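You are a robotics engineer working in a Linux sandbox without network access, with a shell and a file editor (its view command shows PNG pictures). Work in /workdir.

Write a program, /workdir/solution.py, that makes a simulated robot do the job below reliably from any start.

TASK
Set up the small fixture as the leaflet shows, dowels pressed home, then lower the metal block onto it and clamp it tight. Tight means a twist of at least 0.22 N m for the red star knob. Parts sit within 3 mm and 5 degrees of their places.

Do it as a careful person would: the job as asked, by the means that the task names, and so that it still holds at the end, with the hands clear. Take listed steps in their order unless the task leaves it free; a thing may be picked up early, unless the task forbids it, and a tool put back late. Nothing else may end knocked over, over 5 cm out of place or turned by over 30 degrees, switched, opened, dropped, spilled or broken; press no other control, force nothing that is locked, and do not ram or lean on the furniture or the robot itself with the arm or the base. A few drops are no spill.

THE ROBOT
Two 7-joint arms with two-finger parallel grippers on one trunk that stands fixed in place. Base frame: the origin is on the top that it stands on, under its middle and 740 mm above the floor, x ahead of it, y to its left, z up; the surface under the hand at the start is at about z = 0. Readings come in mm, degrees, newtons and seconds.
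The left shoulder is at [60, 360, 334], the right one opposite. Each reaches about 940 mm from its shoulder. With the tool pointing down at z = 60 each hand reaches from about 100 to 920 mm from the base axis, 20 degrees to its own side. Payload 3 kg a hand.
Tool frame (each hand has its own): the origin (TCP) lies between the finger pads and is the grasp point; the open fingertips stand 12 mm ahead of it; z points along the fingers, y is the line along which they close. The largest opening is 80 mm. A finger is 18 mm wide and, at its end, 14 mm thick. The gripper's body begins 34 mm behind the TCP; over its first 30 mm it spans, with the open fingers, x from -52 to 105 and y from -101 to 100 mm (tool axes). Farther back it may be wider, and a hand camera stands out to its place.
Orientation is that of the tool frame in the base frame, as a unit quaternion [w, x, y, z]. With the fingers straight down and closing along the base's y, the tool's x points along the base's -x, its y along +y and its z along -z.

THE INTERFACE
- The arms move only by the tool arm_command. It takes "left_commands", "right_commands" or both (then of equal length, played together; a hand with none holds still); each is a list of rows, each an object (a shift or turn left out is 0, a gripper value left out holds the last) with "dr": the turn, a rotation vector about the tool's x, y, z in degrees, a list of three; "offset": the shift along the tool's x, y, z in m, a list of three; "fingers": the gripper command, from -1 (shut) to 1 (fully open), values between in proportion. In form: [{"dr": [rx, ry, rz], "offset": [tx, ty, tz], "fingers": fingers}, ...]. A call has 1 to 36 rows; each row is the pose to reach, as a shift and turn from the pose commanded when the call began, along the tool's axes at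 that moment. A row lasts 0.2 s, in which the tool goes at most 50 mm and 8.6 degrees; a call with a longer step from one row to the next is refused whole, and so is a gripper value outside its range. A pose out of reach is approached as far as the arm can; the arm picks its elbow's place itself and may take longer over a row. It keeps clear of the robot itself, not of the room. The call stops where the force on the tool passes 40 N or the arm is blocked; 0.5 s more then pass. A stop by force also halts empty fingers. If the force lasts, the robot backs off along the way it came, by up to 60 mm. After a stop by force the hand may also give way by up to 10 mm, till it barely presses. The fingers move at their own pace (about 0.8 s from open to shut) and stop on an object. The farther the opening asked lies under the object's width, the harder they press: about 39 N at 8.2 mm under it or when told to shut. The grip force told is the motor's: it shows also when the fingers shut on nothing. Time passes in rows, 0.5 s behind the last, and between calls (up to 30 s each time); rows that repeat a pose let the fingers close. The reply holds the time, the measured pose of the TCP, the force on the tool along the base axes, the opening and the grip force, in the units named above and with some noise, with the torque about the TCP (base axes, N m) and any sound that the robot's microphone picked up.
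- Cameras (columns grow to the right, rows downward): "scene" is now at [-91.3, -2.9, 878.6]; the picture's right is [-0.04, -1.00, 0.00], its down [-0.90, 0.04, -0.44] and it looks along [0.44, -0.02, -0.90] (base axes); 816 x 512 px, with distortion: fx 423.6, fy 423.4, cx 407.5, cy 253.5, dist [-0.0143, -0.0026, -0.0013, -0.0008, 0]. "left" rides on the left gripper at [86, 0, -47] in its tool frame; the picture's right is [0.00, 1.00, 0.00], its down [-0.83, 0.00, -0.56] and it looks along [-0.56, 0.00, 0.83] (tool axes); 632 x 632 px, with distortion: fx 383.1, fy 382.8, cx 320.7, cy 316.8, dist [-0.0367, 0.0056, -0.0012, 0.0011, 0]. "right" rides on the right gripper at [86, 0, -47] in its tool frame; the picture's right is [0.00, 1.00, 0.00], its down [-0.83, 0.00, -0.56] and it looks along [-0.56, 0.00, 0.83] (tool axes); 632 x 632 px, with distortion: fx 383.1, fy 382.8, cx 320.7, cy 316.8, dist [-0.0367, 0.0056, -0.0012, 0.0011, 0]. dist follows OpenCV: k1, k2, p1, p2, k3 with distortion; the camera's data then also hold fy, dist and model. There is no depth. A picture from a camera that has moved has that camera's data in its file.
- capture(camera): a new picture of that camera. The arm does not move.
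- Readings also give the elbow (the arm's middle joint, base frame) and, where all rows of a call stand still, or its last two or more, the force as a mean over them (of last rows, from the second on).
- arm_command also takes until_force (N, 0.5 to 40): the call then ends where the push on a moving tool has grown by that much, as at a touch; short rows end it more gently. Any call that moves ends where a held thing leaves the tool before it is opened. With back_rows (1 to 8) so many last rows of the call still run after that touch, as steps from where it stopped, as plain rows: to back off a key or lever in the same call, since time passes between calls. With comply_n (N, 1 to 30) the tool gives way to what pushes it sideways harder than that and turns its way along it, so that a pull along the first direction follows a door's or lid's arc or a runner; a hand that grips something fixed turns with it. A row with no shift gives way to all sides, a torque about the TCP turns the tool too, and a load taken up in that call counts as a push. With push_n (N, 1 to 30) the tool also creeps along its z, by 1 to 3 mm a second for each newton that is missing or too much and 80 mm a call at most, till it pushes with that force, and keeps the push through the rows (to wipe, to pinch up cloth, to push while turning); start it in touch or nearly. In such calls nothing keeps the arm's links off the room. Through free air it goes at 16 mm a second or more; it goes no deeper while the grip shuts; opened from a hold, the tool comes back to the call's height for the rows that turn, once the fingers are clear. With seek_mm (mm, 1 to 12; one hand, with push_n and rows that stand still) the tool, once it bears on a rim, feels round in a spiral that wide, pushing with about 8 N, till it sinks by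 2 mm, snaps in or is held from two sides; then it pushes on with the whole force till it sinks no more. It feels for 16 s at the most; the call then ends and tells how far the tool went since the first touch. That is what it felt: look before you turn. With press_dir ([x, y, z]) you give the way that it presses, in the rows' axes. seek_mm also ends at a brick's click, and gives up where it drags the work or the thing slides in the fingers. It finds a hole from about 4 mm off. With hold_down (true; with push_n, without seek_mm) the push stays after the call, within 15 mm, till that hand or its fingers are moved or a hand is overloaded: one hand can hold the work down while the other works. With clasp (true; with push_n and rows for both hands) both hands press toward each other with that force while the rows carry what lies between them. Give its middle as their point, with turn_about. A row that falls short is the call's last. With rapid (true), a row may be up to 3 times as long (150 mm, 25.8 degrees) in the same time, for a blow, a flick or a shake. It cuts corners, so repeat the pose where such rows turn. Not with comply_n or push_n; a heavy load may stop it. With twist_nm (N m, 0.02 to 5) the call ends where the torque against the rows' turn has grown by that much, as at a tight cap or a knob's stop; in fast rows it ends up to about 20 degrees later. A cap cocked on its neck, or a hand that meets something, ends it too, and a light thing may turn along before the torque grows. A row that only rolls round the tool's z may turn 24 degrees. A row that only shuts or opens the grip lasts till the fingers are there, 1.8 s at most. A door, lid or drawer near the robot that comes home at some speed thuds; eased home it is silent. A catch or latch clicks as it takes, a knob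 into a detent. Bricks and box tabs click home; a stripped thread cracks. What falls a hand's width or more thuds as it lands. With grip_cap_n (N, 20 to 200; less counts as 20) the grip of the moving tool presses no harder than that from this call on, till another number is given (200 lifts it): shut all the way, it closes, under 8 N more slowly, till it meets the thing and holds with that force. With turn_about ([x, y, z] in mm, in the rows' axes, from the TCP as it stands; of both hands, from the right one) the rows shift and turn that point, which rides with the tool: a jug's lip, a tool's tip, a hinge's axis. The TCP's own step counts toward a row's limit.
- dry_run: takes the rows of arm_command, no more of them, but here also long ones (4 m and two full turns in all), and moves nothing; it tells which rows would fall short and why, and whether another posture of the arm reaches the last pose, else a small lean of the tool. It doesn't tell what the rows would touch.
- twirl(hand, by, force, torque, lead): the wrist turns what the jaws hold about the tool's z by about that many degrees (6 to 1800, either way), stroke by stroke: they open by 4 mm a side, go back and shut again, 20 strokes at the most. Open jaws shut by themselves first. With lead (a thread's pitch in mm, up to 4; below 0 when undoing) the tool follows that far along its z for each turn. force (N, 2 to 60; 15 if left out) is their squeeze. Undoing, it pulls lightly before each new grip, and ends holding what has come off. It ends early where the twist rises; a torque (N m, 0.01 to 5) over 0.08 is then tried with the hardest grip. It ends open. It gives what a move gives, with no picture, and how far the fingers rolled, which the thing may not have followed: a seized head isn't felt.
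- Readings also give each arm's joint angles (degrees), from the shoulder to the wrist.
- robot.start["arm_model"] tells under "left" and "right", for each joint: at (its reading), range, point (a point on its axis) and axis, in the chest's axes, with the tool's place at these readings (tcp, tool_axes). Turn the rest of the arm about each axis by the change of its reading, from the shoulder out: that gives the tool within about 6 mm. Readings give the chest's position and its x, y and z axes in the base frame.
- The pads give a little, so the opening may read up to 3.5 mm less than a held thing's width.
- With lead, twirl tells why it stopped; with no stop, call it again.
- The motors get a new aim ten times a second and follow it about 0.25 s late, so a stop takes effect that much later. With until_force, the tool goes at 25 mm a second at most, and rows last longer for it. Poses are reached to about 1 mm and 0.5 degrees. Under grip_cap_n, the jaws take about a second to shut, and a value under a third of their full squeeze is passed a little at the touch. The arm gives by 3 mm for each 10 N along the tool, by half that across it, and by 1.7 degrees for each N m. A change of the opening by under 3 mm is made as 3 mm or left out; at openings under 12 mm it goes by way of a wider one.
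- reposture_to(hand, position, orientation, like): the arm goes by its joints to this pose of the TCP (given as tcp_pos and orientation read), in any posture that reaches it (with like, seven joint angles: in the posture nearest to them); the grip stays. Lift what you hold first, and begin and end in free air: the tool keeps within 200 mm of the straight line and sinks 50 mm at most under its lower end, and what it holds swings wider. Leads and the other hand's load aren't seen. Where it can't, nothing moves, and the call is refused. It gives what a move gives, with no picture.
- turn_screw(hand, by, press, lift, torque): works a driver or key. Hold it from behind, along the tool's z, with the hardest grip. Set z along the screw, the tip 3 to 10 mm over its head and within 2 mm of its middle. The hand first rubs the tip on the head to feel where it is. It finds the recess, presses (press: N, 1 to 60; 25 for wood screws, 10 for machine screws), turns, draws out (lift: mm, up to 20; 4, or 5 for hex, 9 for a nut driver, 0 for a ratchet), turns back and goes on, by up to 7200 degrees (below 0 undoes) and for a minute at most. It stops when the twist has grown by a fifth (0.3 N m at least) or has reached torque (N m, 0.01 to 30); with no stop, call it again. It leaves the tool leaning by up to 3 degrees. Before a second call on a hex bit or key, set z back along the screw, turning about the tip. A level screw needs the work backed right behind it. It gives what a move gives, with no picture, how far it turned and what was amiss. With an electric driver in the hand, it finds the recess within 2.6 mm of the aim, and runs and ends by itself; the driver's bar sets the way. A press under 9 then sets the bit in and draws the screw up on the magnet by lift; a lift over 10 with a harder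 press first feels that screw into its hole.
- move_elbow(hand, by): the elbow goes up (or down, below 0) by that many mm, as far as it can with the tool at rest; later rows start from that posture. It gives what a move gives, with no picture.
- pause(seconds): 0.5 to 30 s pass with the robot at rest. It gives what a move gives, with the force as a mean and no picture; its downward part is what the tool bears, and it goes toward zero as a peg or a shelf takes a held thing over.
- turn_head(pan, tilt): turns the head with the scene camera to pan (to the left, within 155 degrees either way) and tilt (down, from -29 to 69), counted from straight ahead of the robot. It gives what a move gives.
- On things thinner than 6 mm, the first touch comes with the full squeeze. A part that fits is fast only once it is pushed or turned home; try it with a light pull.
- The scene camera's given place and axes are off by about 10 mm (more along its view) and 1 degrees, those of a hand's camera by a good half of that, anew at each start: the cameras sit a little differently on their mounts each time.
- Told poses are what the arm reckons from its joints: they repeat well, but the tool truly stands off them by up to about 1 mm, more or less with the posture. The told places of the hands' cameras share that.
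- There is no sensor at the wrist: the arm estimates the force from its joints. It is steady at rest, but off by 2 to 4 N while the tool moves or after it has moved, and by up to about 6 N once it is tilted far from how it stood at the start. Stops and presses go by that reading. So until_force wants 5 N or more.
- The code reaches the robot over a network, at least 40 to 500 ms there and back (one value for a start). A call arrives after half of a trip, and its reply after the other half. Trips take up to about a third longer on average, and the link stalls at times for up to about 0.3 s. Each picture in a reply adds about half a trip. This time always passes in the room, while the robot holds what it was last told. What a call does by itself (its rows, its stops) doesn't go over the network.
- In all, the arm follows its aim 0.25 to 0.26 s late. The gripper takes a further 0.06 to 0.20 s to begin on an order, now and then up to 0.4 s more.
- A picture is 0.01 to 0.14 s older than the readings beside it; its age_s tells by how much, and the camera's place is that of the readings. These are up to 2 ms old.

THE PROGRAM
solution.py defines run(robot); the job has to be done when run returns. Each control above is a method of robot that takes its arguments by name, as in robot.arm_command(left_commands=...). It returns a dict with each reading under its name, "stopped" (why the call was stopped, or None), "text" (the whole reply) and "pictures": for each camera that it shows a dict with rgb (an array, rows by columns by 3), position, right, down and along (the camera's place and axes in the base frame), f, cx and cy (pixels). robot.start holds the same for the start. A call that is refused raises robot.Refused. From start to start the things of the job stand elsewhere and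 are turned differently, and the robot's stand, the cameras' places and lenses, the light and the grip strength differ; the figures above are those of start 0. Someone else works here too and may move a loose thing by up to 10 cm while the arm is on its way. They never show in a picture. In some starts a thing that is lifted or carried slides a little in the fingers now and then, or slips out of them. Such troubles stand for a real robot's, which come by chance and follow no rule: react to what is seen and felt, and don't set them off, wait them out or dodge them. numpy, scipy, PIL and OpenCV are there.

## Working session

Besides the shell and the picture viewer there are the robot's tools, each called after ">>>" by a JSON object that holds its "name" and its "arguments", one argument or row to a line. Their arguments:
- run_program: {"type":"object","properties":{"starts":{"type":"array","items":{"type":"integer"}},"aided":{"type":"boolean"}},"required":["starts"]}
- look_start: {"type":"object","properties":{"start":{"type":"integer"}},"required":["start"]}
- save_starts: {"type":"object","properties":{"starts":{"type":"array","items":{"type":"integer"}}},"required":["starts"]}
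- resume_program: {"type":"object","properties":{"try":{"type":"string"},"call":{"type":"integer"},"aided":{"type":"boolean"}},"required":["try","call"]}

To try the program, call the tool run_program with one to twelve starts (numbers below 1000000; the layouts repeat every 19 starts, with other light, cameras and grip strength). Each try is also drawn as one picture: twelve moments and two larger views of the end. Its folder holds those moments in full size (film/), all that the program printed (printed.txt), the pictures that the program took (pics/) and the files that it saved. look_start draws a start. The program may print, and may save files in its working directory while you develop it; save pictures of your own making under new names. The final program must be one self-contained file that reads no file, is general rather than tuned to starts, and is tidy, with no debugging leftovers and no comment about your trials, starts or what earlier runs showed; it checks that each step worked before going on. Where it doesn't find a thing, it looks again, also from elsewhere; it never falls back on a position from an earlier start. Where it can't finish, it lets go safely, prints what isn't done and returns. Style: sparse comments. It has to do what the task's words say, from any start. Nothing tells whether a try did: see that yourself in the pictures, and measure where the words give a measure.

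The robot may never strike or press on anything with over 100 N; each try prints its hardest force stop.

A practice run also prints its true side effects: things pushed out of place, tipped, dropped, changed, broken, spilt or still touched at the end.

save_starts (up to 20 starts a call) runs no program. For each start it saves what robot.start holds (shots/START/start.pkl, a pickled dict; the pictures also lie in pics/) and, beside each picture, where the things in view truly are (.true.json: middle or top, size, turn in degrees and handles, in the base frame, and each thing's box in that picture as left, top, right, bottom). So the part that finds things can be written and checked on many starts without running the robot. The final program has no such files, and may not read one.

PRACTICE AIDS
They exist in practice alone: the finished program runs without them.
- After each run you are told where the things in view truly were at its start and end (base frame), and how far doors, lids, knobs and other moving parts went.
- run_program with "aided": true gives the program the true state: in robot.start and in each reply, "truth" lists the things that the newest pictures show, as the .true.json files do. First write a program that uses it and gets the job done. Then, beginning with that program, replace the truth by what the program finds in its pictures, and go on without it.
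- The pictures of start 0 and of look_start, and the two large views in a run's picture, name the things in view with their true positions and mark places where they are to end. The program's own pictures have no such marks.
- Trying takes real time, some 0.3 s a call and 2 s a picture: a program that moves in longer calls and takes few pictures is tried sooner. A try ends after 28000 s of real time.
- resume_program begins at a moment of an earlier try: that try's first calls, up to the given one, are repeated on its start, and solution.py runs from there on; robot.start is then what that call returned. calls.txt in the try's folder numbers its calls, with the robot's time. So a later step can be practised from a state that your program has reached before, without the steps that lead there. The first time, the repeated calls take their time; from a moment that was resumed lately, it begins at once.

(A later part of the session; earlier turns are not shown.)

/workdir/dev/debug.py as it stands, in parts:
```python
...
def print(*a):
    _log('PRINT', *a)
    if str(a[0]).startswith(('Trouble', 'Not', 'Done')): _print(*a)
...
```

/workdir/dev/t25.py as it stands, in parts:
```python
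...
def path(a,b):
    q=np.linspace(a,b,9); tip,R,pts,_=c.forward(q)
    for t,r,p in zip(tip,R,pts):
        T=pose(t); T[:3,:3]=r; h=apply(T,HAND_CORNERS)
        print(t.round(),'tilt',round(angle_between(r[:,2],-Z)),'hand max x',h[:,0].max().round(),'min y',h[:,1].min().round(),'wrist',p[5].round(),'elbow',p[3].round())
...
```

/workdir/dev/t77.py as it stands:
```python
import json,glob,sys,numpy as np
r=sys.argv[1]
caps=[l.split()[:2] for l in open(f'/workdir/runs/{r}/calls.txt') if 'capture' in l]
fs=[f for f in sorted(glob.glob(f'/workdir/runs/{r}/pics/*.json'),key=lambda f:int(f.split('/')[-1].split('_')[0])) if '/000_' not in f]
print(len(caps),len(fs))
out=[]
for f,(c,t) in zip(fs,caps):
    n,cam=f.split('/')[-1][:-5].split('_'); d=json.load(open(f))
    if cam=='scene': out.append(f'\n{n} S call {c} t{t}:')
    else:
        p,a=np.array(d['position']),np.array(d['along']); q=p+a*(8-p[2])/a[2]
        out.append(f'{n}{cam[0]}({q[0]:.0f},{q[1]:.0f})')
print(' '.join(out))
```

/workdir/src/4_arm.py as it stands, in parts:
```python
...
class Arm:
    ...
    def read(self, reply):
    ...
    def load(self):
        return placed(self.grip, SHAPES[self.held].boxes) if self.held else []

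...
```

View /workdir/runs/055_start2024/film.png

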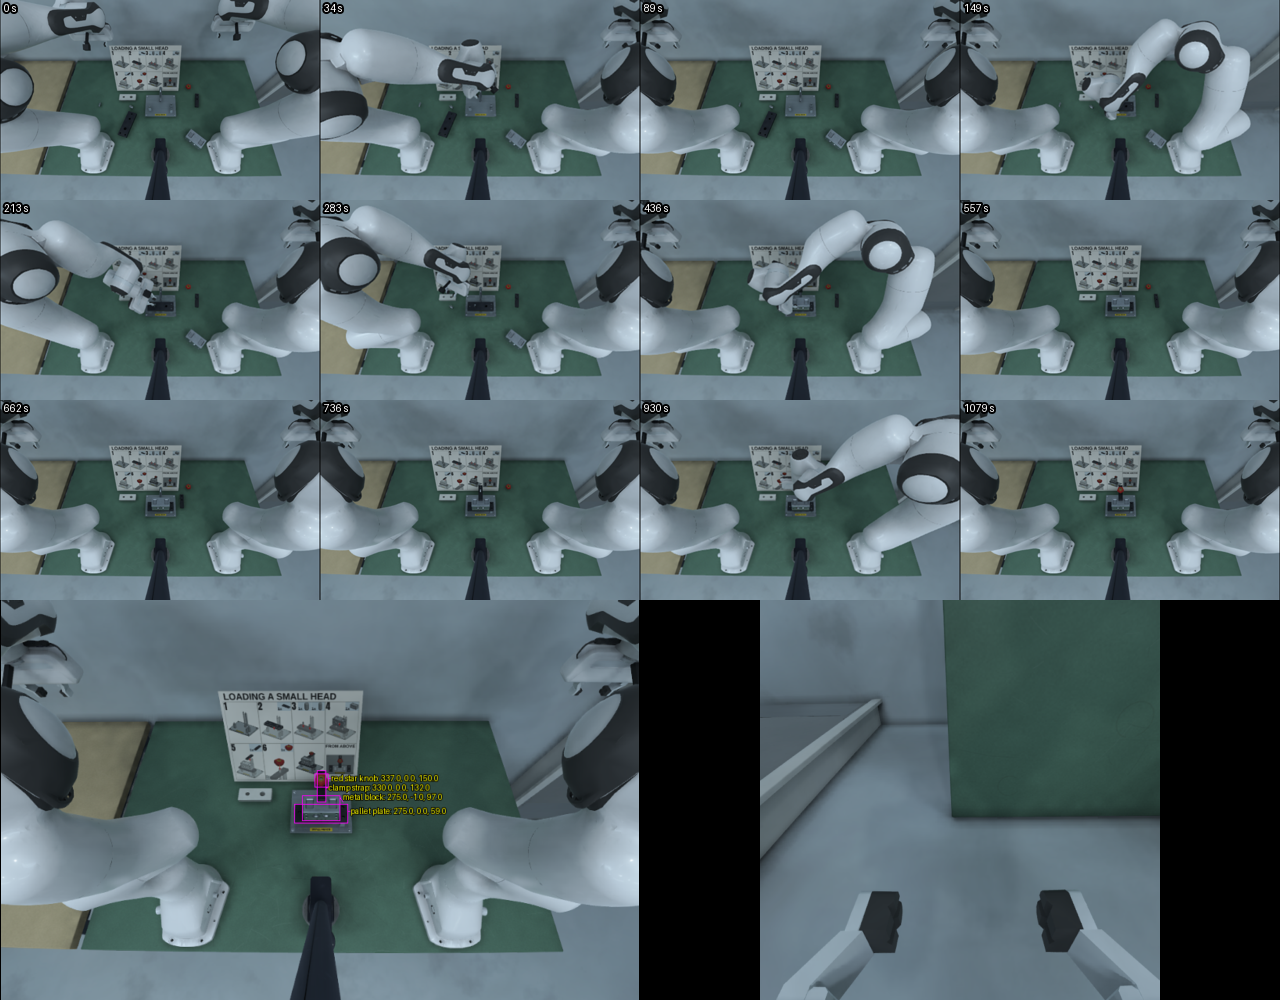

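```bash
cd /workdir/dev; python3 t77.py 055_start2024; grep -h -A12 '"clamp strap"' ../shots/*/pics/000_scene.true.json | head -40
```

```text
64 64

013 S call 11 t14.9: 020l(318,2) 024l(316,4) 030l(317,-0) 034l(316,0) 044r(306,1) 048r(306,0) 054r(304,2) 058r(305,3) 
064 S call 52 t89.2: 070l(177,201) 082r(159,209) 087r(156,212) 093r(274,-15) 101r(274,-18) 
106 S call 87 t164.6: 111l(293,192) 115l(307,394) 122l(277,396) 126l(277,396) 132l(-1512,-6580) 139l(-1647,-7036) 
170 S call 143 t268.2: 175l(296,189) 182l(273,161) 186l(275,160) 194l(-1386,6286) 202l(-602,3306) 
227 S call 195 t367.8: 233l(85,-210) 244r(67,-213) 249r(71,-207) 254r(274,-24) 262r(275,-29) 
266 S call 231 t448.4: 271r(347,-236) 281l(357,-241) 285l(391,-248) 
295 S call 258 t507.2: 299r(344,-236) 303r(336,-234) 313l(342,-244) 
317 S call 279 t556.6: 321r(342,-233) 331l(326,-235) 335l(292,-238) 
346 S call 307 t614.5: 352l(344,-140) 357l(335,-136) 362l(340,-143) 
369 S call 329 t661.8: 373r(338,-136) 382l(342,-138) 387l(394,-144) 392l(193,1) 399l(211,-1) 
404 S call 362 t736.3: 408r(441,-191) 417l(434,-201) 421l(411,-226) 427l(413,-1) 434l(413,-2) 445r(406,3) 498r(416,4)
{"time_s": 0.0, "things": [{"name": "pallet plate", "centre": [294.0, 360.0, 9.0], "size": [158.0, 56.0, 18.0], "yaw": 144.0, "tilt": 0, "foot_top_z": [0.0, 18.0], "box": [195, 238, 265, 308]}, {"name": "metal block", "centre": [273.0, -206.0, 29.0], "size": [104.0, 56.0, 58.0], "yaw": -56.0, "tilt": 0, "foot_top_z": [0.0, 58.0], "box": [459, 242, 515, 295]}, {"name": "clamp strap", "centre": [477.0, 22.0, 6.0], "size": [24.0, 98.0, 12.0], "yaw": -171.0, "tilt": 0, "foot_top_z": [0.0, 12.0], "box": [361, 191, 402, 207]}, {"name": "thin dowel", "centre": [211.0, 139.0, 6.0], "size": [12.0, 12.0, 28.0], "yaw": 12.0, "tilt": 90, "foot_top_z":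 [0.0, 12.0], "box": [325, 297, 333, 311]}, {"name": "thick dowel", "centre": [354.0, 168.0, 8.0], "size": [16.0, 16.0, 28.0], "yaw": -37.0, "tilt": 90, "foot_top_z": [0.0, 16.0], "box": [313, 239, 325, 251]}, {"name": "red star knob", "centre": [366.0, -382.0, 12.0], "size": [38.0, 37.0, 23.0], "yaw": 69.0, "tilt": 0, "foot_top_z": [0.0, 23.0], "box": [546, 223, 564, 240]}, {"name": "leaflet", "centre": [621.0, -71.0, 133.0], "size": [420.0, 193.0, 265.0], "yaw": -88.0, "tilt": 0, "foot_top_z": [0.0, 265.0], "box": [317, 45, 516, 186]}, {"name": "dowel holder", "centre": [415.0, 220.0, 8.0], "size": [110.0, 44.0, 16.0], "yaw": -90.0, "tilt": 0, "foot_top_z": [0.0, 16.0], "box": [273, 212, 322, 233]}]}
--
{"time_s": 0.0, "things": [{"name": "pallet plate", "centre": [191.0, 182.0, 9.0], "size": [158.0, 56.0, 18.0], "yaw": 170.0, "tilt": 0, "foot_top_z": [0.0, 18.0], "box": [272, 299, 307, 376]}, {"name": "metal block", "centre": [256.0, -305.0, 29.0], "size": [104.0, 56.0, 58.0], "yaw": 151.0, "tilt": 0, "foot_top_z": [0.0, 58.0], "box": [485, 233, 524, 289]}, {"name": "clamp strap", "centre": [394.0, -452.0, 6.0], "size": [24.0, 98.0, 12.0], "yaw": 107.0, "tilt": 0, "foot_top_z": [0.0, 12.0], "box": [527, 187, 560, 222]}, {"name": "thin dowel", "centre": [354.0, 129.0, 6.0], "size": [12.0, 12.0, 28.0], "yaw": 161.0, "tilt": 90, "foot_top_z": [0.0, 12.0], "box": [301, 260, 314, 266]}, {"name": "thick dowel", "centre": [384.0, 78.0, 8.0], "size": [16.0, 16.0, 28.0], "yaw": -137.0, "tilt": 90, "foot_top_z": [0.0, 16.0], "box": [322, 242, 335, 253]}, {"name": "red star knob", "centre": [602.0, -300.0, 12.0], "size": [38.0, 37.0, 23.0], "yaw": 88.0, "tilt": 0, "foot_top_z": [0.0, 23.0], "box": [454, 139, 469, 154]}, {"name": "leaflet", "centre": [587.0, -14.0, 133.0], "size":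 [420.0, 193.0, 265.0], "yaw": -93.0, "tilt": 0, "foot_top_z": [0.0, 265.0], "box": [233, 63, 442, 216]}, {"name": "dowel holder", "centre": [415.0, 170.0, 8.0], "size": [110.0, 44.0, 16.0], "yaw": -90.0, "tilt": 0, "foot_top_z": [0.0, 16.0], "box": [262, 230, 312, 257]}]}
--
{"time_s": 0.0, "things": [{"name": "pallet plate", "centre": [180.0, 201.0, 9.0], "size": [158.0, 56.0, 18.0], "yaw": 161.0, "tilt": 0, "foot_top_z": [0.0, 18.0], "box": [293, 258, 342, 330]}, {"name": "metal block", "centre": [83.0, -196.0, 29.0], "size": [104.0, 56.0, 58.0], "yaw": -130.0, "tilt": 0, "foot_top_z": [0.0, 58.0], "box": [469, 301, 527, 355]}, {"name": "clamp strap", "centre": [344.0, -240.0, 6.0], "size": [24.0, 98.0, 12.0], "yaw": -97.0, "tilt": 0, "foot_top_z": [0.0, 12.0], "box": [495, 207, 506, 244]}, {"name": "thin dowel", "centre": [312.0, 399.0, 6.0], "size": [12.0, 12.0, 28.0], "yaw": -95.0, "tilt": 90, "foot_top_z": [0.0, 12.0], "box": [238, 237, 244, 249]}, {"name": "thick dowel", "centre": [295.0, 190.0, 8.0], "size": [16.0, 16.0, 28.0], "yaw": 59.0, "tilt": 90, "foot_top_z": [0.0, 16.0], "box": [320, 242, 333, 253]}, {"name": "red star knob", "centre": [444.0, -191.0, 12.0], "size": [38.0, 37.0, 23.0], "yaw": -41.0, "tilt": 0, "foot_top_z": [0.0, 23.0], "box": [469, 182, 485, 197]}, {"name": "leaflet", "centre": [515.0, 89.0, 133.0], "size": [420.0, 193.0, 265.0], "yaw": -90.0, "tilt": 0, "foot_top_z": [0.0, 265.0], "box": [257, 74, 459, 204]}]}
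--
{"time_s": 0.0, "things": [{"name": "pallet plate", "centre": [155.0, 179.0, 9.0], "size": [158.0, 56.0, 18.0], "yaw": -104.0, "tilt": 0, "foot_top_z": [0.0, 18.0], "box": [273, 313, 348, 349]}, {"name": "metal block", "centre": [219.0, -314.0, 29.0], "size": [104.0, 56.0, 58.0], "yaw": -59.0, "tilt": 0, "foot_top_z": [0.0, 58.0], "box": [495, 259, 549, 308]}, {"name": "clamp strap", "centre": [352.0, -403.0, 6.0], "size": [24.0, 98.0, 12.0], "yaw": 81.0, "tilt": 0, "foot_top_z": [0.0, 12.0], "box": [535, 217, 549, 253]}, {"name": "thin dowel", "centre": [478.0, -48.0, 6.0], "size": [12.0, 12.0, 28.0], "yaw": 128.0, "tilt": 90, "foot_top_z": [0.0, 12.0], "box": [395, 199, 404, 209]}, {"name": "thick dowel", "centre": [476.0, 53.0, 8.0], "size": [16.0, 16.0, 28.0], "yaw": 0.0, "tilt": 90, "foot_top_z": [0.0, 16.0], "box": [358, 201, 365, 213]}, {"name": "red star knob", "centre": [559.0, -439.0, 12.0], "size": [38.0, 37.0, 23.0], "yaw": -4.0, "tilt": 0, "foot_top_z": [0.0, 23.0], "box": [530, 160, 545, 173]}, {"name": "leaflet", "centre": [612.0, -82.0, 133.0], "size": [420.0, 193.0, 265.0], "yaw": -92.0, "tilt": 0, "foot_top_z": [0.0, 265.0], "box": [313, 67, 498, 195]}, {"name": "dowel holder", "centre": [415.0, 120.0, 8.0], "size": [110.0, 44.0, 16.0], "yaw": -90.0, "tilt": 0, "foot_top_z": [0.0, 16.0], "box": [313, 219, 358, 239]}]}
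--
{"time_s": 0.0, "things": [{"name": "pallet plate", "centre": [127.0, 173.0, 9.0], "size": [158.0, 56.0, 18.0], "yaw": 113.0, "tilt": 0, "foot_top_z": [0.0, 18.0], "box": [292, 302, 363, 354]}, {"name": "metal block", "centre": [397.0, -334.0, 29.0], "size": [104.0, 56.0, 58.0], "yaw": -43.0, "tilt": 0, "foot_top_z": [0.0, 58.0], "box": [494, 189, 536, 235]}, {"name": "clamp strap", "centre": [232.0, -290.0, 6.0], "size": [24.0, 98.0, 12.0], "yaw": -124.0, "tilt": 0, "foot_top_z": [0.0, 12.0], "box": [497, 254, 520, 290]}, {"name": "thin dowel", "centre": [169.0, -112.0, 6.0], "size": [12.0, 12.0, 28.0], "yaw": 163.0, "tilt": 90, "foot_top_z": [0.0, 12.0], "box": [440, 295, 446, 307]}, {"name": "thick dowel", "centre": [304.0, 74.0, 8.0], "size": [16.0, 16.0, 28.0], "yaw": -41.0, "tilt": 90, "foot_top_z": [0.0, 16.0], "box": [361, 253, 372, 264]}, {"name": "red star knob", "centre": [250.0, -482.0, 12.0], "size": [38.0, 37.0, 23.0], "yaw": 168.0, "tilt": 0, "foot_top_z": [0.0, 23.0], "box": [573, 251, 588, 264]}, {"name": "leaflet", "centre": [567.0, -114.0, 133.0], "size": [420.0, 193.0, 265.0], "yaw": -90.0, "tilt": 0, "foot_top_z": [0.0, 265.0], "box": [341, 79, 518, 205]}, {"name": "dowel holder", "centre": [365.0, 120.0, 8.0], "size": [110.0, 44.0, 16.0], "yaw": -90.0, "tilt": 0, "foot_top_z": [0.0, 16.0], "box": [327, 229, 369, 248]}]}
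--
{"time_s": 0.0, "things": [{"name": "pallet plate", "centre": [160.0, 114.0, 9.0], "size": [158.0, 56.0, 18.0], "yaw": 64.0, "tilt": 0, "foot_top_z": [0.0, 18.0], "box": [258, 306, 341, 350]}, {"name": "metal block", "centre": [452.0, -390.0, 29.0], "size": [104.0, 56.0, 58.0], "yaw": -89.0, "tilt": 0, "foot_top_z": [0.0, 58.0], "box": [464, 143, 516, 183]}, {"name": "clamp strap", "centre": [289.0, -302.0, 6.0], "size": [24.0, 98.0, 12.0], "yaw": 9.0, "tilt": 0, "foot_top_z": [0.0, 12.0], "box": [453, 221, 495, 245]}, {"name": "thin dowel", "centre": [359.0, 199.0, 6.0], "size": [12.0, 12.0, 28.0], "yaw": 75.0, "tilt": 90, "foot_top_z": [0.0, 12.0], "box": [247, 245, 255, 258]}, {"name": "thick dowel", "centre": [374.0, -55.0, 8.0], "size": [16.0, 16.0, 28.0], "yaw": 22.0, "tilt": 90, "foot_top_z": [0.0, 16.0], "box": [355, 216, 367, 228]}, {"name": "leaflet", "centre": [524.0, -100.0, 133.0], "size": [420.0, 193.0, 265.0], "yaw": -90.0, "tilt": 0, "foot_top_z": [0.0, 265.0], "box": [243, 53, 459, 217]}, {"name": "dowel holder", "centre": [315.0, 120.0, 8.0], "size": [110.0, 44.0, 16.0], "yaw": -90.0, "tilt": 0, "foot_top_z": [0.0, 16.0], "box": [262, 246, 315, 276]}]}
--
{"time_s": 0.0, "things": [{"name": "pallet plate", "centre": [173.0, 216.0, 9.0], "size": [158.0, 56.0, 18.0], "yaw": 151.0, "tilt": 0, "foot_top_z": [0.0, 18.0], "box": [278, 264, 334, 334]}, {"name": "metal block", "centre": [382.0, -243.0, 29.0], "size": [104.0, 56.0, 58.0], "yaw": 126.0, "tilt": 0, "foot_top_z": [0.0, 58.0], "box": [465, 182, 513, 229]}, {"name": "clamp strap", "centre": [198.0, -56.0, 6.0], "size": [24.0, 98.0, 12.0], "yaw": 142.0, "tilt": 0, "foot_top_z": [0.0, 12.0], "box": [402, 266, 441, 297]}, {"name": "thin dowel", "centre": [437.0, 64.0, 6.0], "size": [12.0, 12.0, 28.0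], "yaw": 162.0, "tilt": 90, "foot_top_z": [0.0, 12.0], "box": [365, 193, 372, 204]}, {"name": "thick dowel", "centre": [238.0, 67.0, 8.0], "size": [16.0, 16.0, 28.0], "yaw": -176.0, "tilt": 90, "foot_top_z": [0.0, 16.0], "box": [366, 263, 374, 275]}, {"name": "red star knob", "centre": [189.0, -286.0, 12.0], "size": [38.0, 37.0, 23.0], "yaw": 168.0, "tilt": 0, "foot_top_z": [0.0, 23.0], "box": [508, 270, 525, 286]}, {"name": "leaflet", "centre": [581.0, -57.0, 133.0], "size": [420.0, 193.0, 265.0], "yaw": -92.0, "tilt": 0, "foot_top_z": [0.0, 265.0], "box": [317, 57, 505, 183]}, {"name": "dowel holder", "centre": [415.0, 170.0, 8.0], "size": [110.0, 44.0, 16.0], "yaw": -90.0, "tilt": 0, "foot_top_z": [0.0, 16.0], "box": [306, 198, 350, 217]}]}
--
{"time_s": 0.0, "things": [{"name": "pallet plate", "centre": [294.0, 336.0, 9.0], "size": [158.0, 56.0, 18.0], "yaw": -85.0, "tilt": 0, "foot_top_z": [0.0, 18.0], "box": [239, 245, 305, 274]}, {"name": "metal block", "centre": [180.0, -50.0, 29.0], "size": [104.0, 56.0, 58.0], "yaw": 62.0, "tilt": 0, "foot_top_z": [0.0, 58.0], "box": [402, 275, 453, 322]}, {"name": "clamp strap", "centre": [263.0, -259.0, 6.0], "size": [24.0, 98.0, 12.0], "yaw": 111.0, "tilt": 0, "foot_top_z": [0.0, 12.0], "box": [496, 250, 524, 289]}, {"name": "thin dowel", "centre": [396.0, 384.0, 6.0], "size": [12.0, 12.0, 28.0], "yaw": 58.0, "tilt": 90, "foot_top_z": [0.0, 12.0], "box": [255, 220, 265, 228]}, {"name": "thick dowel", "centre": [226.0, 80.0, 8.0], "size": [16.0, 16.0, 28.0], "yaw": -90.0, "tilt": 90, "foot_top_z": [0.0, 16.0], "box": [368, 281, 380, 287]}, {"name": "red star knob", "centre": [433.0, -175.0, 12.0], "size": [38.0, 37.0, 23.0], "yaw": -29.0, "tilt": 0, "foot_top_z": [0.0, 23.0], "box": [464, 202, 479, 216]}, {"name": "leaflet",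 "centre": [597.0, 53.0, 133.0], "size": [420.0, 193.0, 265.0], "yaw": -90.0, "tilt": 0, "foot_top_z": [0.0, 265.0], "box": [289, 70, 470, 192]}, {"name": "dowel holder", "centre": [415.0, 270.0, 8.0], "size": [110.0, 44.0, 16.0], "yaw": -90.0, "tilt": 0, "foot_top_z": [0.0, 16.0], "box": [281, 209, 325, 226]}]}
--
{"time_s": 0.0, "things": [{"name": "pallet plate", "centre": [240.0, 300.0, 9.0], "size": [158.0, 56.0, 18.0], "yaw": 124.0, "tilt": 0, "foot_top_z": [0.0, 18.0], "box": [240, 259, 309, 318]}, {"name": "metal block", "centre": [237.0, -141.0, 29.0], "size": [104.0, 56.0, 58.0], "yaw": 10.0, "tilt": 0, "foot_top_z": [0.0, 58.0], "box": [439, 242, 476, 295]}, {"name": "clamp strap", "centre": [392.0, -323.0, 6.0], "size": [24.0, 98.0, 12.0], "yaw": 27.0, "tilt": 0, "foot_top_z": [0.0, 12.0], "box": [498, 198, 533, 224]}, {"name": "thin dowel", "centre": [324.0, 181.0, 6.0], "size": [12.0, 12.0, 28.0], "yaw": 21.0, "tilt": 90, "foot_top_z": [0.0, 12.0], "box": [319, 249, 330, 256]}, {"name": "thick dowel", "centre": [469.0, 20.0, 8.0], "size": [16.0, 16.0, 28.0], "yaw": -48.0, "tilt": 90, "foot_top_z": [0.0, 16.0], "box": [379, 193, 389, 203]}, {"name": "red star knob", "centre": [362.0, -119.0, 12.0], "size": [38.0, 37.0, 23.0], "yaw": 143.0, "tilt": 0, "foot_top_z": [0.0, 23.0], "box": [434, 219, 448, 234]}, {"name": "leaflet", "centre": [630.0, 44.0, 133.0], "size": [420.0, 193.0, 265.0], "yaw": -90.0, "tilt": 0, "foot_top_z": [0.0, 265.0], "box": [267, 51, 449, 187]}, {"name": "dowel holder", "centre": [415.0, 270.0, 8.0], "size": [110.0, 44.0, 16.0], "yaw": -90.0, "tilt": 0, "foot_top_z": [0.0, 16.0], "box": [268, 214, 312, 235]}]}
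--
{"time_s": 0.0, "things": [{"name": "pallet plate", "centre": [178.0, 44.0, 9.0], "size": [158.0, 56.0, 18.0], "yaw": -101.0, "tilt": 0, "foot_top_z": [0.0, 18.0], "box": [338, 294, 403, 318]}, {"name": "metal block", "centre": [207.0, -205.0, 29.0], "size": [104.0, 56.0, 58.0], "yaw": 65.0, "tilt": 0, "foot_top_z": [0.0, 58.0], "box": [443, 258, 491, 295]}, {"name": "clamp strap", "centre": [275.0, -396.0, 6.0], "size": [24.0, 98.0, 12.0], "yaw": 41.0, "tilt": 0, "foot_top_z": [0.0, 12.0], "box": [514, 229, 541, 260]}, {"name": "thin dowel", "centre": [495.0, 132.0, 6.0], "size": [12.0, 12.0, 28.0], "yaw": 82.0, "tilt": 90, "foot_top_z": [0.0, 12.0], "box": [322, 203, 332, 208]}, {"name": "thick dowel", "centre": [556.0, 199.0, 8.0], "size": [16.0, 16.0, 28.0], "yaw": 32.0, "tilt": 90, "foot_top_z": [0.0, 16.0], "box": [297, 187, 307, 196]}, {"name": "red star knob", "centre": [473.0, -155.0, 12.0], "size": [38.0, 37.0, 23.0], "yaw": 91.0, "tilt": 0, "foot_top_z": [0.0, 23.0], "box": [420, 188, 434, 201]}, {"name": "leaflet", "centre": [623.0, -94.0, 133.0], "size": [420.0, 193.0, 265.0], "yaw": -92.0, "tilt": 0, "foot_top_z": [0.0, 265.0], "box": [306, 67, 474, 194]}, {"name": "dowel holder", "centre": [415.0, 170.0, 8.0], "size": [110.0, 44.0, 16.0], "yaw": -90.0, "tilt": 0, "foot_top_z": [0.0, 16.0], "box": [295, 220, 336, 242]}]}
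--
{"time_s": 0.0, "things": [{"name": "pallet plate", "centre": [254.0, 244.0, 9.0], "size": [158.0, 56.0, 18.0], "yaw": 136.0, "tilt": 0, "foot_top_z": [0.0, 18.0], "box": [251, 255, 320, 323]}, {"name": "metal block", "centre": [301.0, -301.0, 29.0], "size": [104.0, 56.0, 58.0], "yaw": -138.0, "tilt": 0, "foot_top_z": [0.0, 58.0], "box": [495, 218, 551, 271]}, {"name": "clamp strap", "centre": [337.0, -166.0, 6.0], "size": [24.0, 98.0, 12.0], "yaw": -147.0, "tilt": 0, "foot_top_z": [0.0, 12.0], "box": [442, 225, 480, 256]}, {"name": "thin dowel", "centre": [187.0, 65.0, 6.0], "size": [12.0, 12.0, 28.0], "yaw": 0.0, "tilt": 90, "foot_top_z": [0.0, 12.0], "box": [364, 303, 371, 316]}, {"name": "thick dowel", "centre": [377.0, 187.0, 8.0], "size": [16.0, 16.0, 28.0], "yaw": 28.0, "tilt": 90, "foot_top_z": [0.0, 16.0], "box": [307, 232, 317, 244]}, {"name": "red star knob", "centre": [257.0, -102.0, 12.0], "size": [38.0, 37.0, 23.0], "yaw": -45.0, "tilt": 0, "foot_top_z": [0.0, 23.0], "box": [429, 264, 446, 280]}, {"name": "leaflet", "centre": [580.0, 190.0, 133.0], "size": [420.0, 193.0, 265.0], "yaw": -98.0, "tilt": 0, "foot_top_z": [0.0, 265.0], "box": [192, 70, 395, 204]}, {"name": "dowel holder", "centre": [415.0, 270.0, 8.0], "size": [110.0, 44.0, 16.0], "yaw": -90.0, "tilt": 0, "foot_top_z": [0.0, 16.0], "box": [254, 216, 302, 238]}]}
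--
{"time_s": 0.0, "things": [{"name": "pallet plate", "centre": [245.0, 259.0, 9.0], "size": [158.0, 56.0, 18.0], "yaw": 41.0, "tilt": 0, "foot_top_z": [0.0, 18.0], "box": [305, 228, 353, 284]}, {"name": "metal block", "centre": [147.0, -57.0, 29.0], "size": [104.0, 56.0, 58.0], "yaw": 180.0, "tilt": 0, "foot_top_z": [0.0, 58.0], "box": [429, 277, 456, 325]}, {"name": "clamp strap", "centre": [179.0, -253.0, 6.0], "size": [24.0, 98.0, 12.0], "yaw": 63.0, "tilt": 0, "foot_top_z": [0.0, 12.0], "box": [505, 282, 530, 318]}, {"name": "thin dowel", "centre": [301.0, 420.0, 6.0], "size": [12.0, 12.0, 28.0], "yaw": 106.0, "tilt": 90, "foot_top_z": [0.0, 12.0], "box": [273, 226, 279, 236]}, {"name": "thick dowel", "centre": [168.0, 54.0, 8.0], "size": [16.0, 16.0, 28.0], "yaw": -172.0, "tilt": 90, "foot_top_z": [0.0, 16.0], "box": [397, 285, 403, 297]}, {"name": "red star knob", "centre": [405.0, -249.0, 12.0], "size": [38.0, 37.0, 23.0], "yaw": 110.0, "tilt": 0, "foot_top_z": [0.0, 23.0], "box": [509, 215, 524, 229]}, {"name": "leaflet", "centre": [623.0, -6.0, 133.0], "size": [420.0, 193.0, 265.0], "yaw": -88.0, "tilt": 0, "foot_top_z": [0.0, 265.0], "box": [362, 63, 531, 185]}, {"name": "dowel holder", "centre": [415.0, 270.0, 8.0], "size": [110.0, 44.0, 16.0], "yaw": -90.0, "tilt": 0, "foot_top_z": [0.0, 16.0], "box": [316, 193, 357, 212]}]}
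--
{"time_s": 0.0, "things": [{"name": "pallet plate", "centre": [293.0, 187.0, 9.0], "size": [158.0, 56.0, 18.0], "yaw": 180.0, "tilt": 0, "foot_top_z": [0.0, 18.0], "box": [201, 259, 254, 334]}, {"name": "metal block", "centre": [339.0, -334.0, 29.0], "size": [104.0, 56.0, 58.0], "yaw": 104.0, "tilt": 0, "foot_top_z": [0.0, 58.0], "box": [398, 145, 445, 197]}, {"name": "clamp strap", "centre": [231.0, -277.0, 6.0], "size": [24.0, 98.0, 12.0], "yaw": 8.0, "tilt": 0, "foot_top_z": [0.0, 12.0], "box": [405, 206, 444, 238]}, {"name": "thin dowel", "centre": [220.0, 1.0, 6.0], "size": [12.0, 12.0, 28.0], "yaw": 38.0, "tilt": 90, "foot_top_z": [0.0, 12.0], "box": [314, 276, 324, 290]}, {"name": "thick dowel", "centre": [315.0, 24.0, 8.0], "size": [16.0, 16.0, 28.0], "yaw": 113.0, "tilt": 90, "foot_top_z": [0.0, 16.0], "box": [285, 247, 298, 259]}, {"name": "leaflet", "centre": [587.0, -58.0, 133.0], "size": [420.0, 193.0, 265.0], "yaw": -81.0, "tilt": 0, "foot_top_z": [0.0, 265.0], "box": [133, 7, 366, 226]}, {"name": "dowel holder", "centre": [415.0, 70.0, 8.0], "size": [110.0, 44.0, 16.0], "yaw": -90.0, "tilt": 0, "foot_top_z": [0.0, 16.0], "box": [229, 208, 282, 247]}]}
--
{"time_s": 0.0, "things": [{"name": "pallet plate", "centre": [149.0, 163.0, 9.0], "size": [158.0, 56.0, 18.0], "yaw": -87.0, "tilt": 0, "foot_top_z": [0.0, 18.0], "box": [273, 294, 351, 331]}, {"name": "metal block", "centre": [267.0, -259.0, 29.0], "size": [104.0, 56.0, 58.0], "yaw": -42.0, "tilt": 0, "foot_top_z": [0.0, 58.0], "box": [475, 215, 525, 271]}, {"name": "clamp strap", "centre": [397.0, -311.0, 6.0], "size": [24.0, 98.0, 12.0], "yaw": 20.0, "tilt": 0, "foot_top_z": [0.0, 12.0], "box": [489, 185, 530, 209]}, {"name": "thin dowel", "centre": [262.0, 160.0, 6.0], "size": [12.0, 12.0, 28.0], "yaw":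 25.0, "tilt": 90, "foot_top_z": [0.0, 12.0], "box": [307, 259, 320, 268]}, {"name": "thick dowel", "centre": [306.0, 195.0, 8.0], "size": [16.0, 16.0, 28.0], "yaw": 6.0, "tilt": 90, "foot_top_z": [0.0, 16.0], "box": [293, 240, 303, 253]}, {"name": "red star knob", "centre": [206.0, -114.0, 12.0], "size": [38.0, 37.0, 23.0], "yaw": -63.0, "tilt": 0, "foot_top_z": [0.0, 23.0], "box": [429, 267, 447, 284]}, {"name": "leaflet", "centre": [553.0, -61.0, 133.0], "size": [420.0, 193.0, 265.0], "yaw": -87.0, "tilt": 0, "foot_top_z": [0.0, 265.0], "box": [292, 40, 499, 192]}, {"name": "dowel holder", "centre": [365.0, 220.0, 8.0], "size": [110.0, 44.0, 16.0], "yaw": -90.0, "tilt": 0, "foot_top_z": [0.0, 16.0], "box": [262, 212, 312, 236]}]}
--
{"time_s": 0.0, "things": [{"name": "pallet plate", "centre": [377.0, 263.0, 9.0], "size": [158.0, 56.0, 18.0], "yaw": 164.0, "tilt": 0, "foot_top_z": [0.0, 18.0], "box": [220, 228, 265, 299]}, {"name": "metal block", "centre": [168.0, -106.0, 29.0], "size": [104.0, 56.0, 58.0], "yaw": 160.0, "tilt": 0, "foot_top_z": [0.0, 58.0], "box": [412, 289, 447, 351]}, {"name": "clamp strap", "centre": [432.0, -319.0, 6.0], "size": [24.0, 98.0, 12.0], "yaw": -139.0, "tilt": 0, "foot_top_z": [0.0, 12.0], "box": [479, 183, 511, 217]}, {"name": "thin dowel", "centre": [231.0, 18.0, 6.0], "size": [12.0, 12.0, 28.0], "yaw": -175.0, "tilt": 90, "foot_top_z": [0.0, 12.0], "box": [358, 300, 371, 310]}, {"name": "thick dowel", "centre": [175.0, 56.0, 8.0], "size": [16.0, 16.0, 28.0], "yaw": 23.0, "tilt": 90, "foot_top_z": [0.0, 16.0], "box": [344, 326, 356, 341]}, {"name": "red star knob", "centre": [459.0, -512.0, 12.0], "size": [38.0, 37.0, 23.0], "yaw": -117.0, "tilt": 0, "foot_top_z": [0.0, 23.0], "box": [561, 168, 579, 183]}, {"name": "dowel holder", "centre":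 [415.0, 120.0, 8.0], "size": [110.0, 44.0, 16.0], "yaw": -90.0, "tilt": 0, "foot_top_z": [0.0, 16.0], "box": [282, 223, 334, 251]}, {"name": "leaflet", "centre": [626.0, -42.0, 133.0], "size": [420.0, 193.0, 265.0], "yaw": -88.0, "tilt": 0, "foot_top_z": [0.0, 265.0], "box": [254, 34, 458, 202]}]}
--
{"time_s": 0.0, "things": [{"name": "pallet plate", "centre": [76.0, 140.0, 9.0], "size": [158.0, 56.0, 18.0], "yaw": -46.0, "tilt": 0, "foot_top_z": [0.0, 18.0], "box": [280, 280, 348, 360]}, {"name": "metal block", "centre": [205.0, -197.0, 29.0], "size": [104.0, 56.0, 58.0], "yaw": -11.0, "tilt": 0, "foot_top_z": [0.0, 58.0], "box": [441, 195, 473, 250]}, {"name": "clamp strap", "centre": [343.0, -392.0, 6.0], "size": [24.0, 98.0, 12.0], "yaw": -141.0, "tilt": 0, "foot_top_z": [0.0, 12.0], "box": [504, 138, 535, 174]}, {"name": "thin dowel", "centre": [298.0, 193.0, 6.0], "size": [12.0, 12.0, 28.0], "yaw": -25.0, "tilt": 90, "foot_top_z": [0.0, 12.0], "box": [268, 224, 282, 232]}, {"name": "thick dowel", "centre": [210.0, -104.0, 8.0], "size": [16.0, 16.0, 28.0], "yaw": 30.0, "tilt": 90, "foot_top_z": [0.0, 16.0], "box": [407, 228, 421, 240]}, {"name": "red star knob", "centre": [375.0, -202.0, 12.0], "size": [38.0, 37.0, 23.0], "yaw": -110.0, "tilt": 0, "foot_top_z": [0.0, 23.0], "box": [429, 151, 446, 167]}, {"name": "leaflet", "centre": [549.0, -34.0, 133.0], "size": [420.0, 193.0, 265.0], "yaw": -97.0, "tilt": 0, "foot_top_z": [0.0, 265.0], "box": [222, -5, 444, 158]}, {"name": "dowel holder", "centre": [365.0, 220.0, 8.0], "size": [110.0, 44.0, 16.0], "yaw": -90.0, "tilt": 0, "foot_top_z": [0.0, 16.0], "box": [232, 189, 284, 218]}]}
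--
{"time_s": 0.0, "things": [{"name": "pallet plate", "centre": [224.0, 247.0, 9.0], "size": [158.0, 56.0, 18.0], "yaw": 134.0, "tilt": 0, "foot_top_z": [0.0, 18.0], "box": [265, 258, 337, 320]}, {"name": "metal block", "centre": [198.0, -63.0, 29.0], "size": [104.0, 56.0, 58.0], "yaw": 104.0, "tilt": 0, "foot_top_z": [0.0, 58.0], "box": [413, 283, 465, 323]}, {"name": "clamp strap", "centre": [409.0, -387.0, 6.0], "size": [24.0, 98.0, 12.0], "yaw": -65.0, "tilt": 0, "foot_top_z": [0.0, 12.0], "box": [555, 212, 585, 250]}, {"name": "thin dowel", "centre": [488.0, 181.0, 6.0], "size": [12.0, 12.0, 28.0], "yaw": 111.0, "tilt": 90, "foot_top_z": [0.0, 12.0], "box": [338, 191, 350, 197]}, {"name": "thick dowel", "centre": [312.0, 120.0, 8.0], "size": [16.0, 16.0, 28.0], "yaw": 20.0, "tilt": 90, "foot_top_z": [0.0, 16.0], "box": [356, 250, 366, 263]}, {"name": "red star knob", "centre": [299.0, -225.0, 12.0], "size": [38.0, 37.0, 23.0], "yaw": 30.0, "tilt": 0, "foot_top_z": [0.0, 23.0], "box": [499, 259, 516, 275]}, {"name": "leaflet", "centre": [584.0, -116.0, 133.0], "size": [420.0, 193.0, 265.0], "yaw": -95.0, "tilt": 0, "foot_top_z": [0.0, 265.0], "box": [376, 63, 576, 208]}, {"name": "dowel holder", "centre": [415.0, 170.0, 8.0], "size": [110.0, 44.0, 16.0], "yaw": -90.0, "tilt": 0, "foot_top_z": [0.0, 16.0], "box": [321, 208, 368, 228]}]}
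--
{"time_s": 0.0, "things": [{"name": "pallet plate", "centre": [254.0, 324.0, 9.0], "size": [158.0, 56.0, 18.0], "yaw": -164.0, "tilt": 0, "foot_top_z": [0.0, 18.0], "box": [262, 238, 293, 310]}, {"name": "metal block", "centre": [237.0, -273.0, 29.0], "size": [104.0, 56.0, 58.0], "yaw": 59.0, "tilt": 0, "foot_top_z": [0.0, 58.0], "box": [525, 294, 591, 354]}, {"name": "clamp strap", "centre": [390.0, -306.0, 6.0], "size": [24.0, 98.0, 12.0], "yaw": -46.0, "tilt": 0, "foot_top_z": [0.0, 12.0], "box": [551, 245, 590, 285]}, {"name": "thin dowel", "centre": [389.0, 305.0, 6.0], "size": [12.0, 12.0, 28.0], "yaw": -118.0, "tilt": 90, "foot_top_z": [0.0, 12.0], "box": [298, 217, 309, 227]}, {"name": "thick dowel", "centre": [349.0, 117.0, 8.0], "size": [16.0, 16.0, 28.0], "yaw": 151.0, "tilt": 90, "foot_top_z": [0.0, 16.0], "box": [374, 244, 387, 257]}, {"name": "red star knob", "centre": [496.0, -272.0, 12.0], "size": [38.0, 37.0, 23.0], "yaw": 96.0, "tilt": 0, "foot_top_z": [0.0, 23.0], "box": [548, 212, 566, 228]}, {"name": "leaflet", "centre": [631.0, -35.0, 133.0], "size": [420.0, 193.0, 265.0], "yaw": -90.0, "tilt": 0, "foot_top_z": [0.0, 265.0], "box": [372, 46, 581, 208]}, {"name": "dowel holder", "centre": [415.0, 170.0, 8.0], "size": [110.0, 44.0, 16.0], "yaw": -90.0, "tilt": 0, "foot_top_z": [0.0, 16.0], "box": [338, 208, 388, 235]}]}
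--
{"time_s": 0.0, "things": [{"name": "pallet plate", "centre": [124.0, 135.0, 9.0], "size": [158.0, 56.0, 18.0], "yaw": -158.0, "tilt": 0, "foot_top_z": [0.0, 18.0], "box": [295, 297, 356, 380]}, {"name": "metal block", "centre": [124.0, -136.0, 29.0], "size": [104.0, 56.0, 58.0], "yaw": 171.0, "tilt": 0, "foot_top_z": [0.0, 58.0], "box": [445, 289, 477, 348]}, {"name": "clamp strap", "centre": [445.0, -322.0, 6.0], "size": [24.0, 98.0, 12.0], "yaw": -162.0, "tilt": 0, "foot_top_z": [0.0, 12.0], "box": [493, 166, 535, 191]}, {"name": "thin dowel", "centre": [442.0, 173.0, 6.0], "size": [12.0, 12.0, 28.0], "yaw": 157.0, "tilt": 90, "foot_top_z": [0.0, 12.0], "box": [295, 198, 308, 207]}, {"name": "thick dowel", "centre": [287.0, 338.0, 8.0], "size": [16.0, 16.0, 28.0], "yaw": 83.0, "tilt": 90, "foot_top_z": [0.0, 16.0], "box": [217, 269, 233, 277]}, {"name": "red star knob", "centre": [264.0, -212.0, 12.0], "size": [38.0, 37.0, 23.0], "yaw": 113.0, "tilt": 0, "foot_top_z": [0.0, 23.0], "box": [474, 244, 492, 262]}, {"name": "dowel holder", "centre": [415.0, 270.0, 8.0], "size": [110.0, 44.0, 16.0], "yaw": -90.0, "tilt": 0, "foot_top_z": [0.0, 16.0], "box": [232, 205, 283, 229]}, {"name": "leaflet", "centre": [604.0, 91.0, 133.0], "size": [420.0, 193.0, 265.0], "yaw": -86.0, "tilt": 0, "foot_top_z": [0.0, 265.0], "box": [211, 21, 426, 189]}]}
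```

```bash
cd /workdir/dev; python3 - <<'E'
import glob,cv2,numpy as np
ims=[]
for n in (271,281,321,335,352,357,373,382):
    f,=glob.glob(f'/workdir/runs/055_start2024/pics/{n:03d}_*.png'); im=cv2.imread(f)
    im=(255*(im/255.)**0.55).astype(np.uint8)[146:486,146:486]
    im=cv2.resize(im,(480,480),interpolation=cv2.INTER_CUBIC); cv2.putText(im,str(n),(5,20),0,0.7,(0,255,255),2); ims.append(im)
cv2.imwrite('a.png',np.vstack([np.hstack(ims[i:i+4]) for i in (0,4)]))
E
```

```text
(no output)
```

View /workdir/dev/a.png

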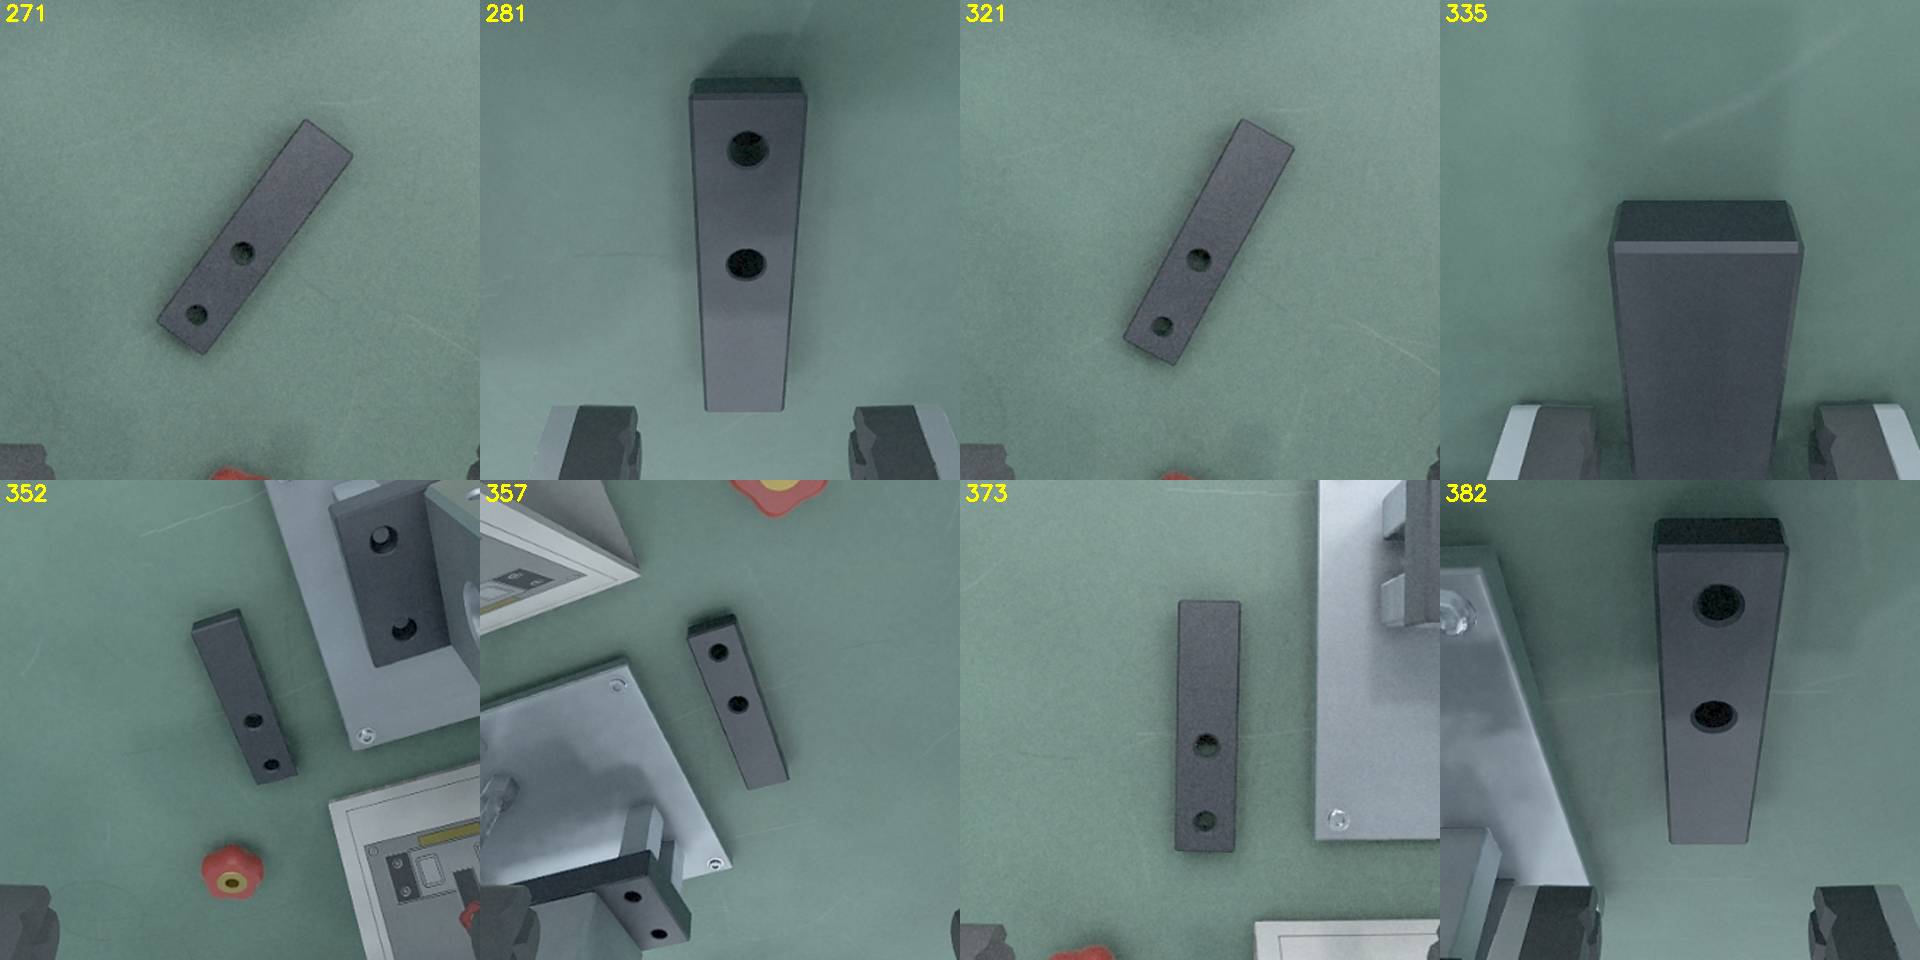

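```bash
cd /workdir/dev; cat > t83.py <<'E'
import pickle,glob,os,collections
out=[]
for r in sorted(os.listdir('/workdir/runs')):
    if not r[:3].isdigit() or int(r[:3])<30: continue
    fs=sorted(glob.glob(f'/workdir/runs/{r}/*.pkl'))
    L=open(f'/workdir/runs/{r}/log.txt').read() if os.path.exists(f'/workdir/runs/{r}/log.txt') else ''
    if not fs or '> mount strap' not in L: continue
    fell='> set_right strap' in L
    rows=[]
    if fell:
      for f in fs:
        d=pickle.load(open(f,'rb'))
        t=[t['tilt'] for t in d['truth'] or [] if t['name']=='clamp strap']
        if t and 'block' in d['members']: rows.append((os.path.basename(f)[:-4],t[0]))
    out.append((r,fell,rows))
print(len(out),sum(o[1] for o in out))
for r,f,rows in out:
    if f: print(r,[t for _,t in rows][-1:], ' '.join(n for n,t in rows if t>170 and '_s_' not in n)[:200])
pickle.dump(out,open('strap_runs.pkl','wb'))
E
python3 t83.py
```

```text
103 4
031_start41 [0] 
034_start60 [0] 
045_start95 [0] 
047_start107 [0] 
```

```bash
cd /workdir/dev; cat > t84.py <<'E'
import pickle,glob,os,collections
c=collections.Counter()
for r in sorted(os.listdir('/workdir/runs')):
    if not r[:3].isdigit() or int(r[:3])<26: continue
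    fs=sorted(glob.glob(f'/workdir/runs/{r}/*.pkl'))
    for f in fs[::-1][:6]:
        d=pickle.load(open(f,'rb'))
        t=[(round(t['yaw']/10)*10,t['tilt']) for t in d['truth'] or [] if t['name']=='clamp strap' and t['centre'][2]>125]
        if t:
            c[t[0]]+=1
            if t[0]!=(-90,0): print(r,t)
            break
print(c)
E
python3 t84.py; python3 - <<'E'
import glob,cv2,numpy as np
ims=[]
for n in (281,285,382,387):
    f,=glob.glob(f'/workdir/runs/055_start2024/pics/{n:03d}_*.png'); im=cv2.imread(f)
    im=(255*(im/255.)**0.5).astype(np.uint8)[110:410,170:470]
    im=cv2.resize(im,(900,900),interpolation=cv2.INTER_CUBIC); cv2.putText(im,str(n),(5,20),0,0.7,(0,255,255),2); ims.append(im)
cv2.imwrite('a.png',np.vstack([np.hstack(ims[i:i+2]) for i in (0,2)]))
E
```

```text
Counter({(-90, 0): 113})
```

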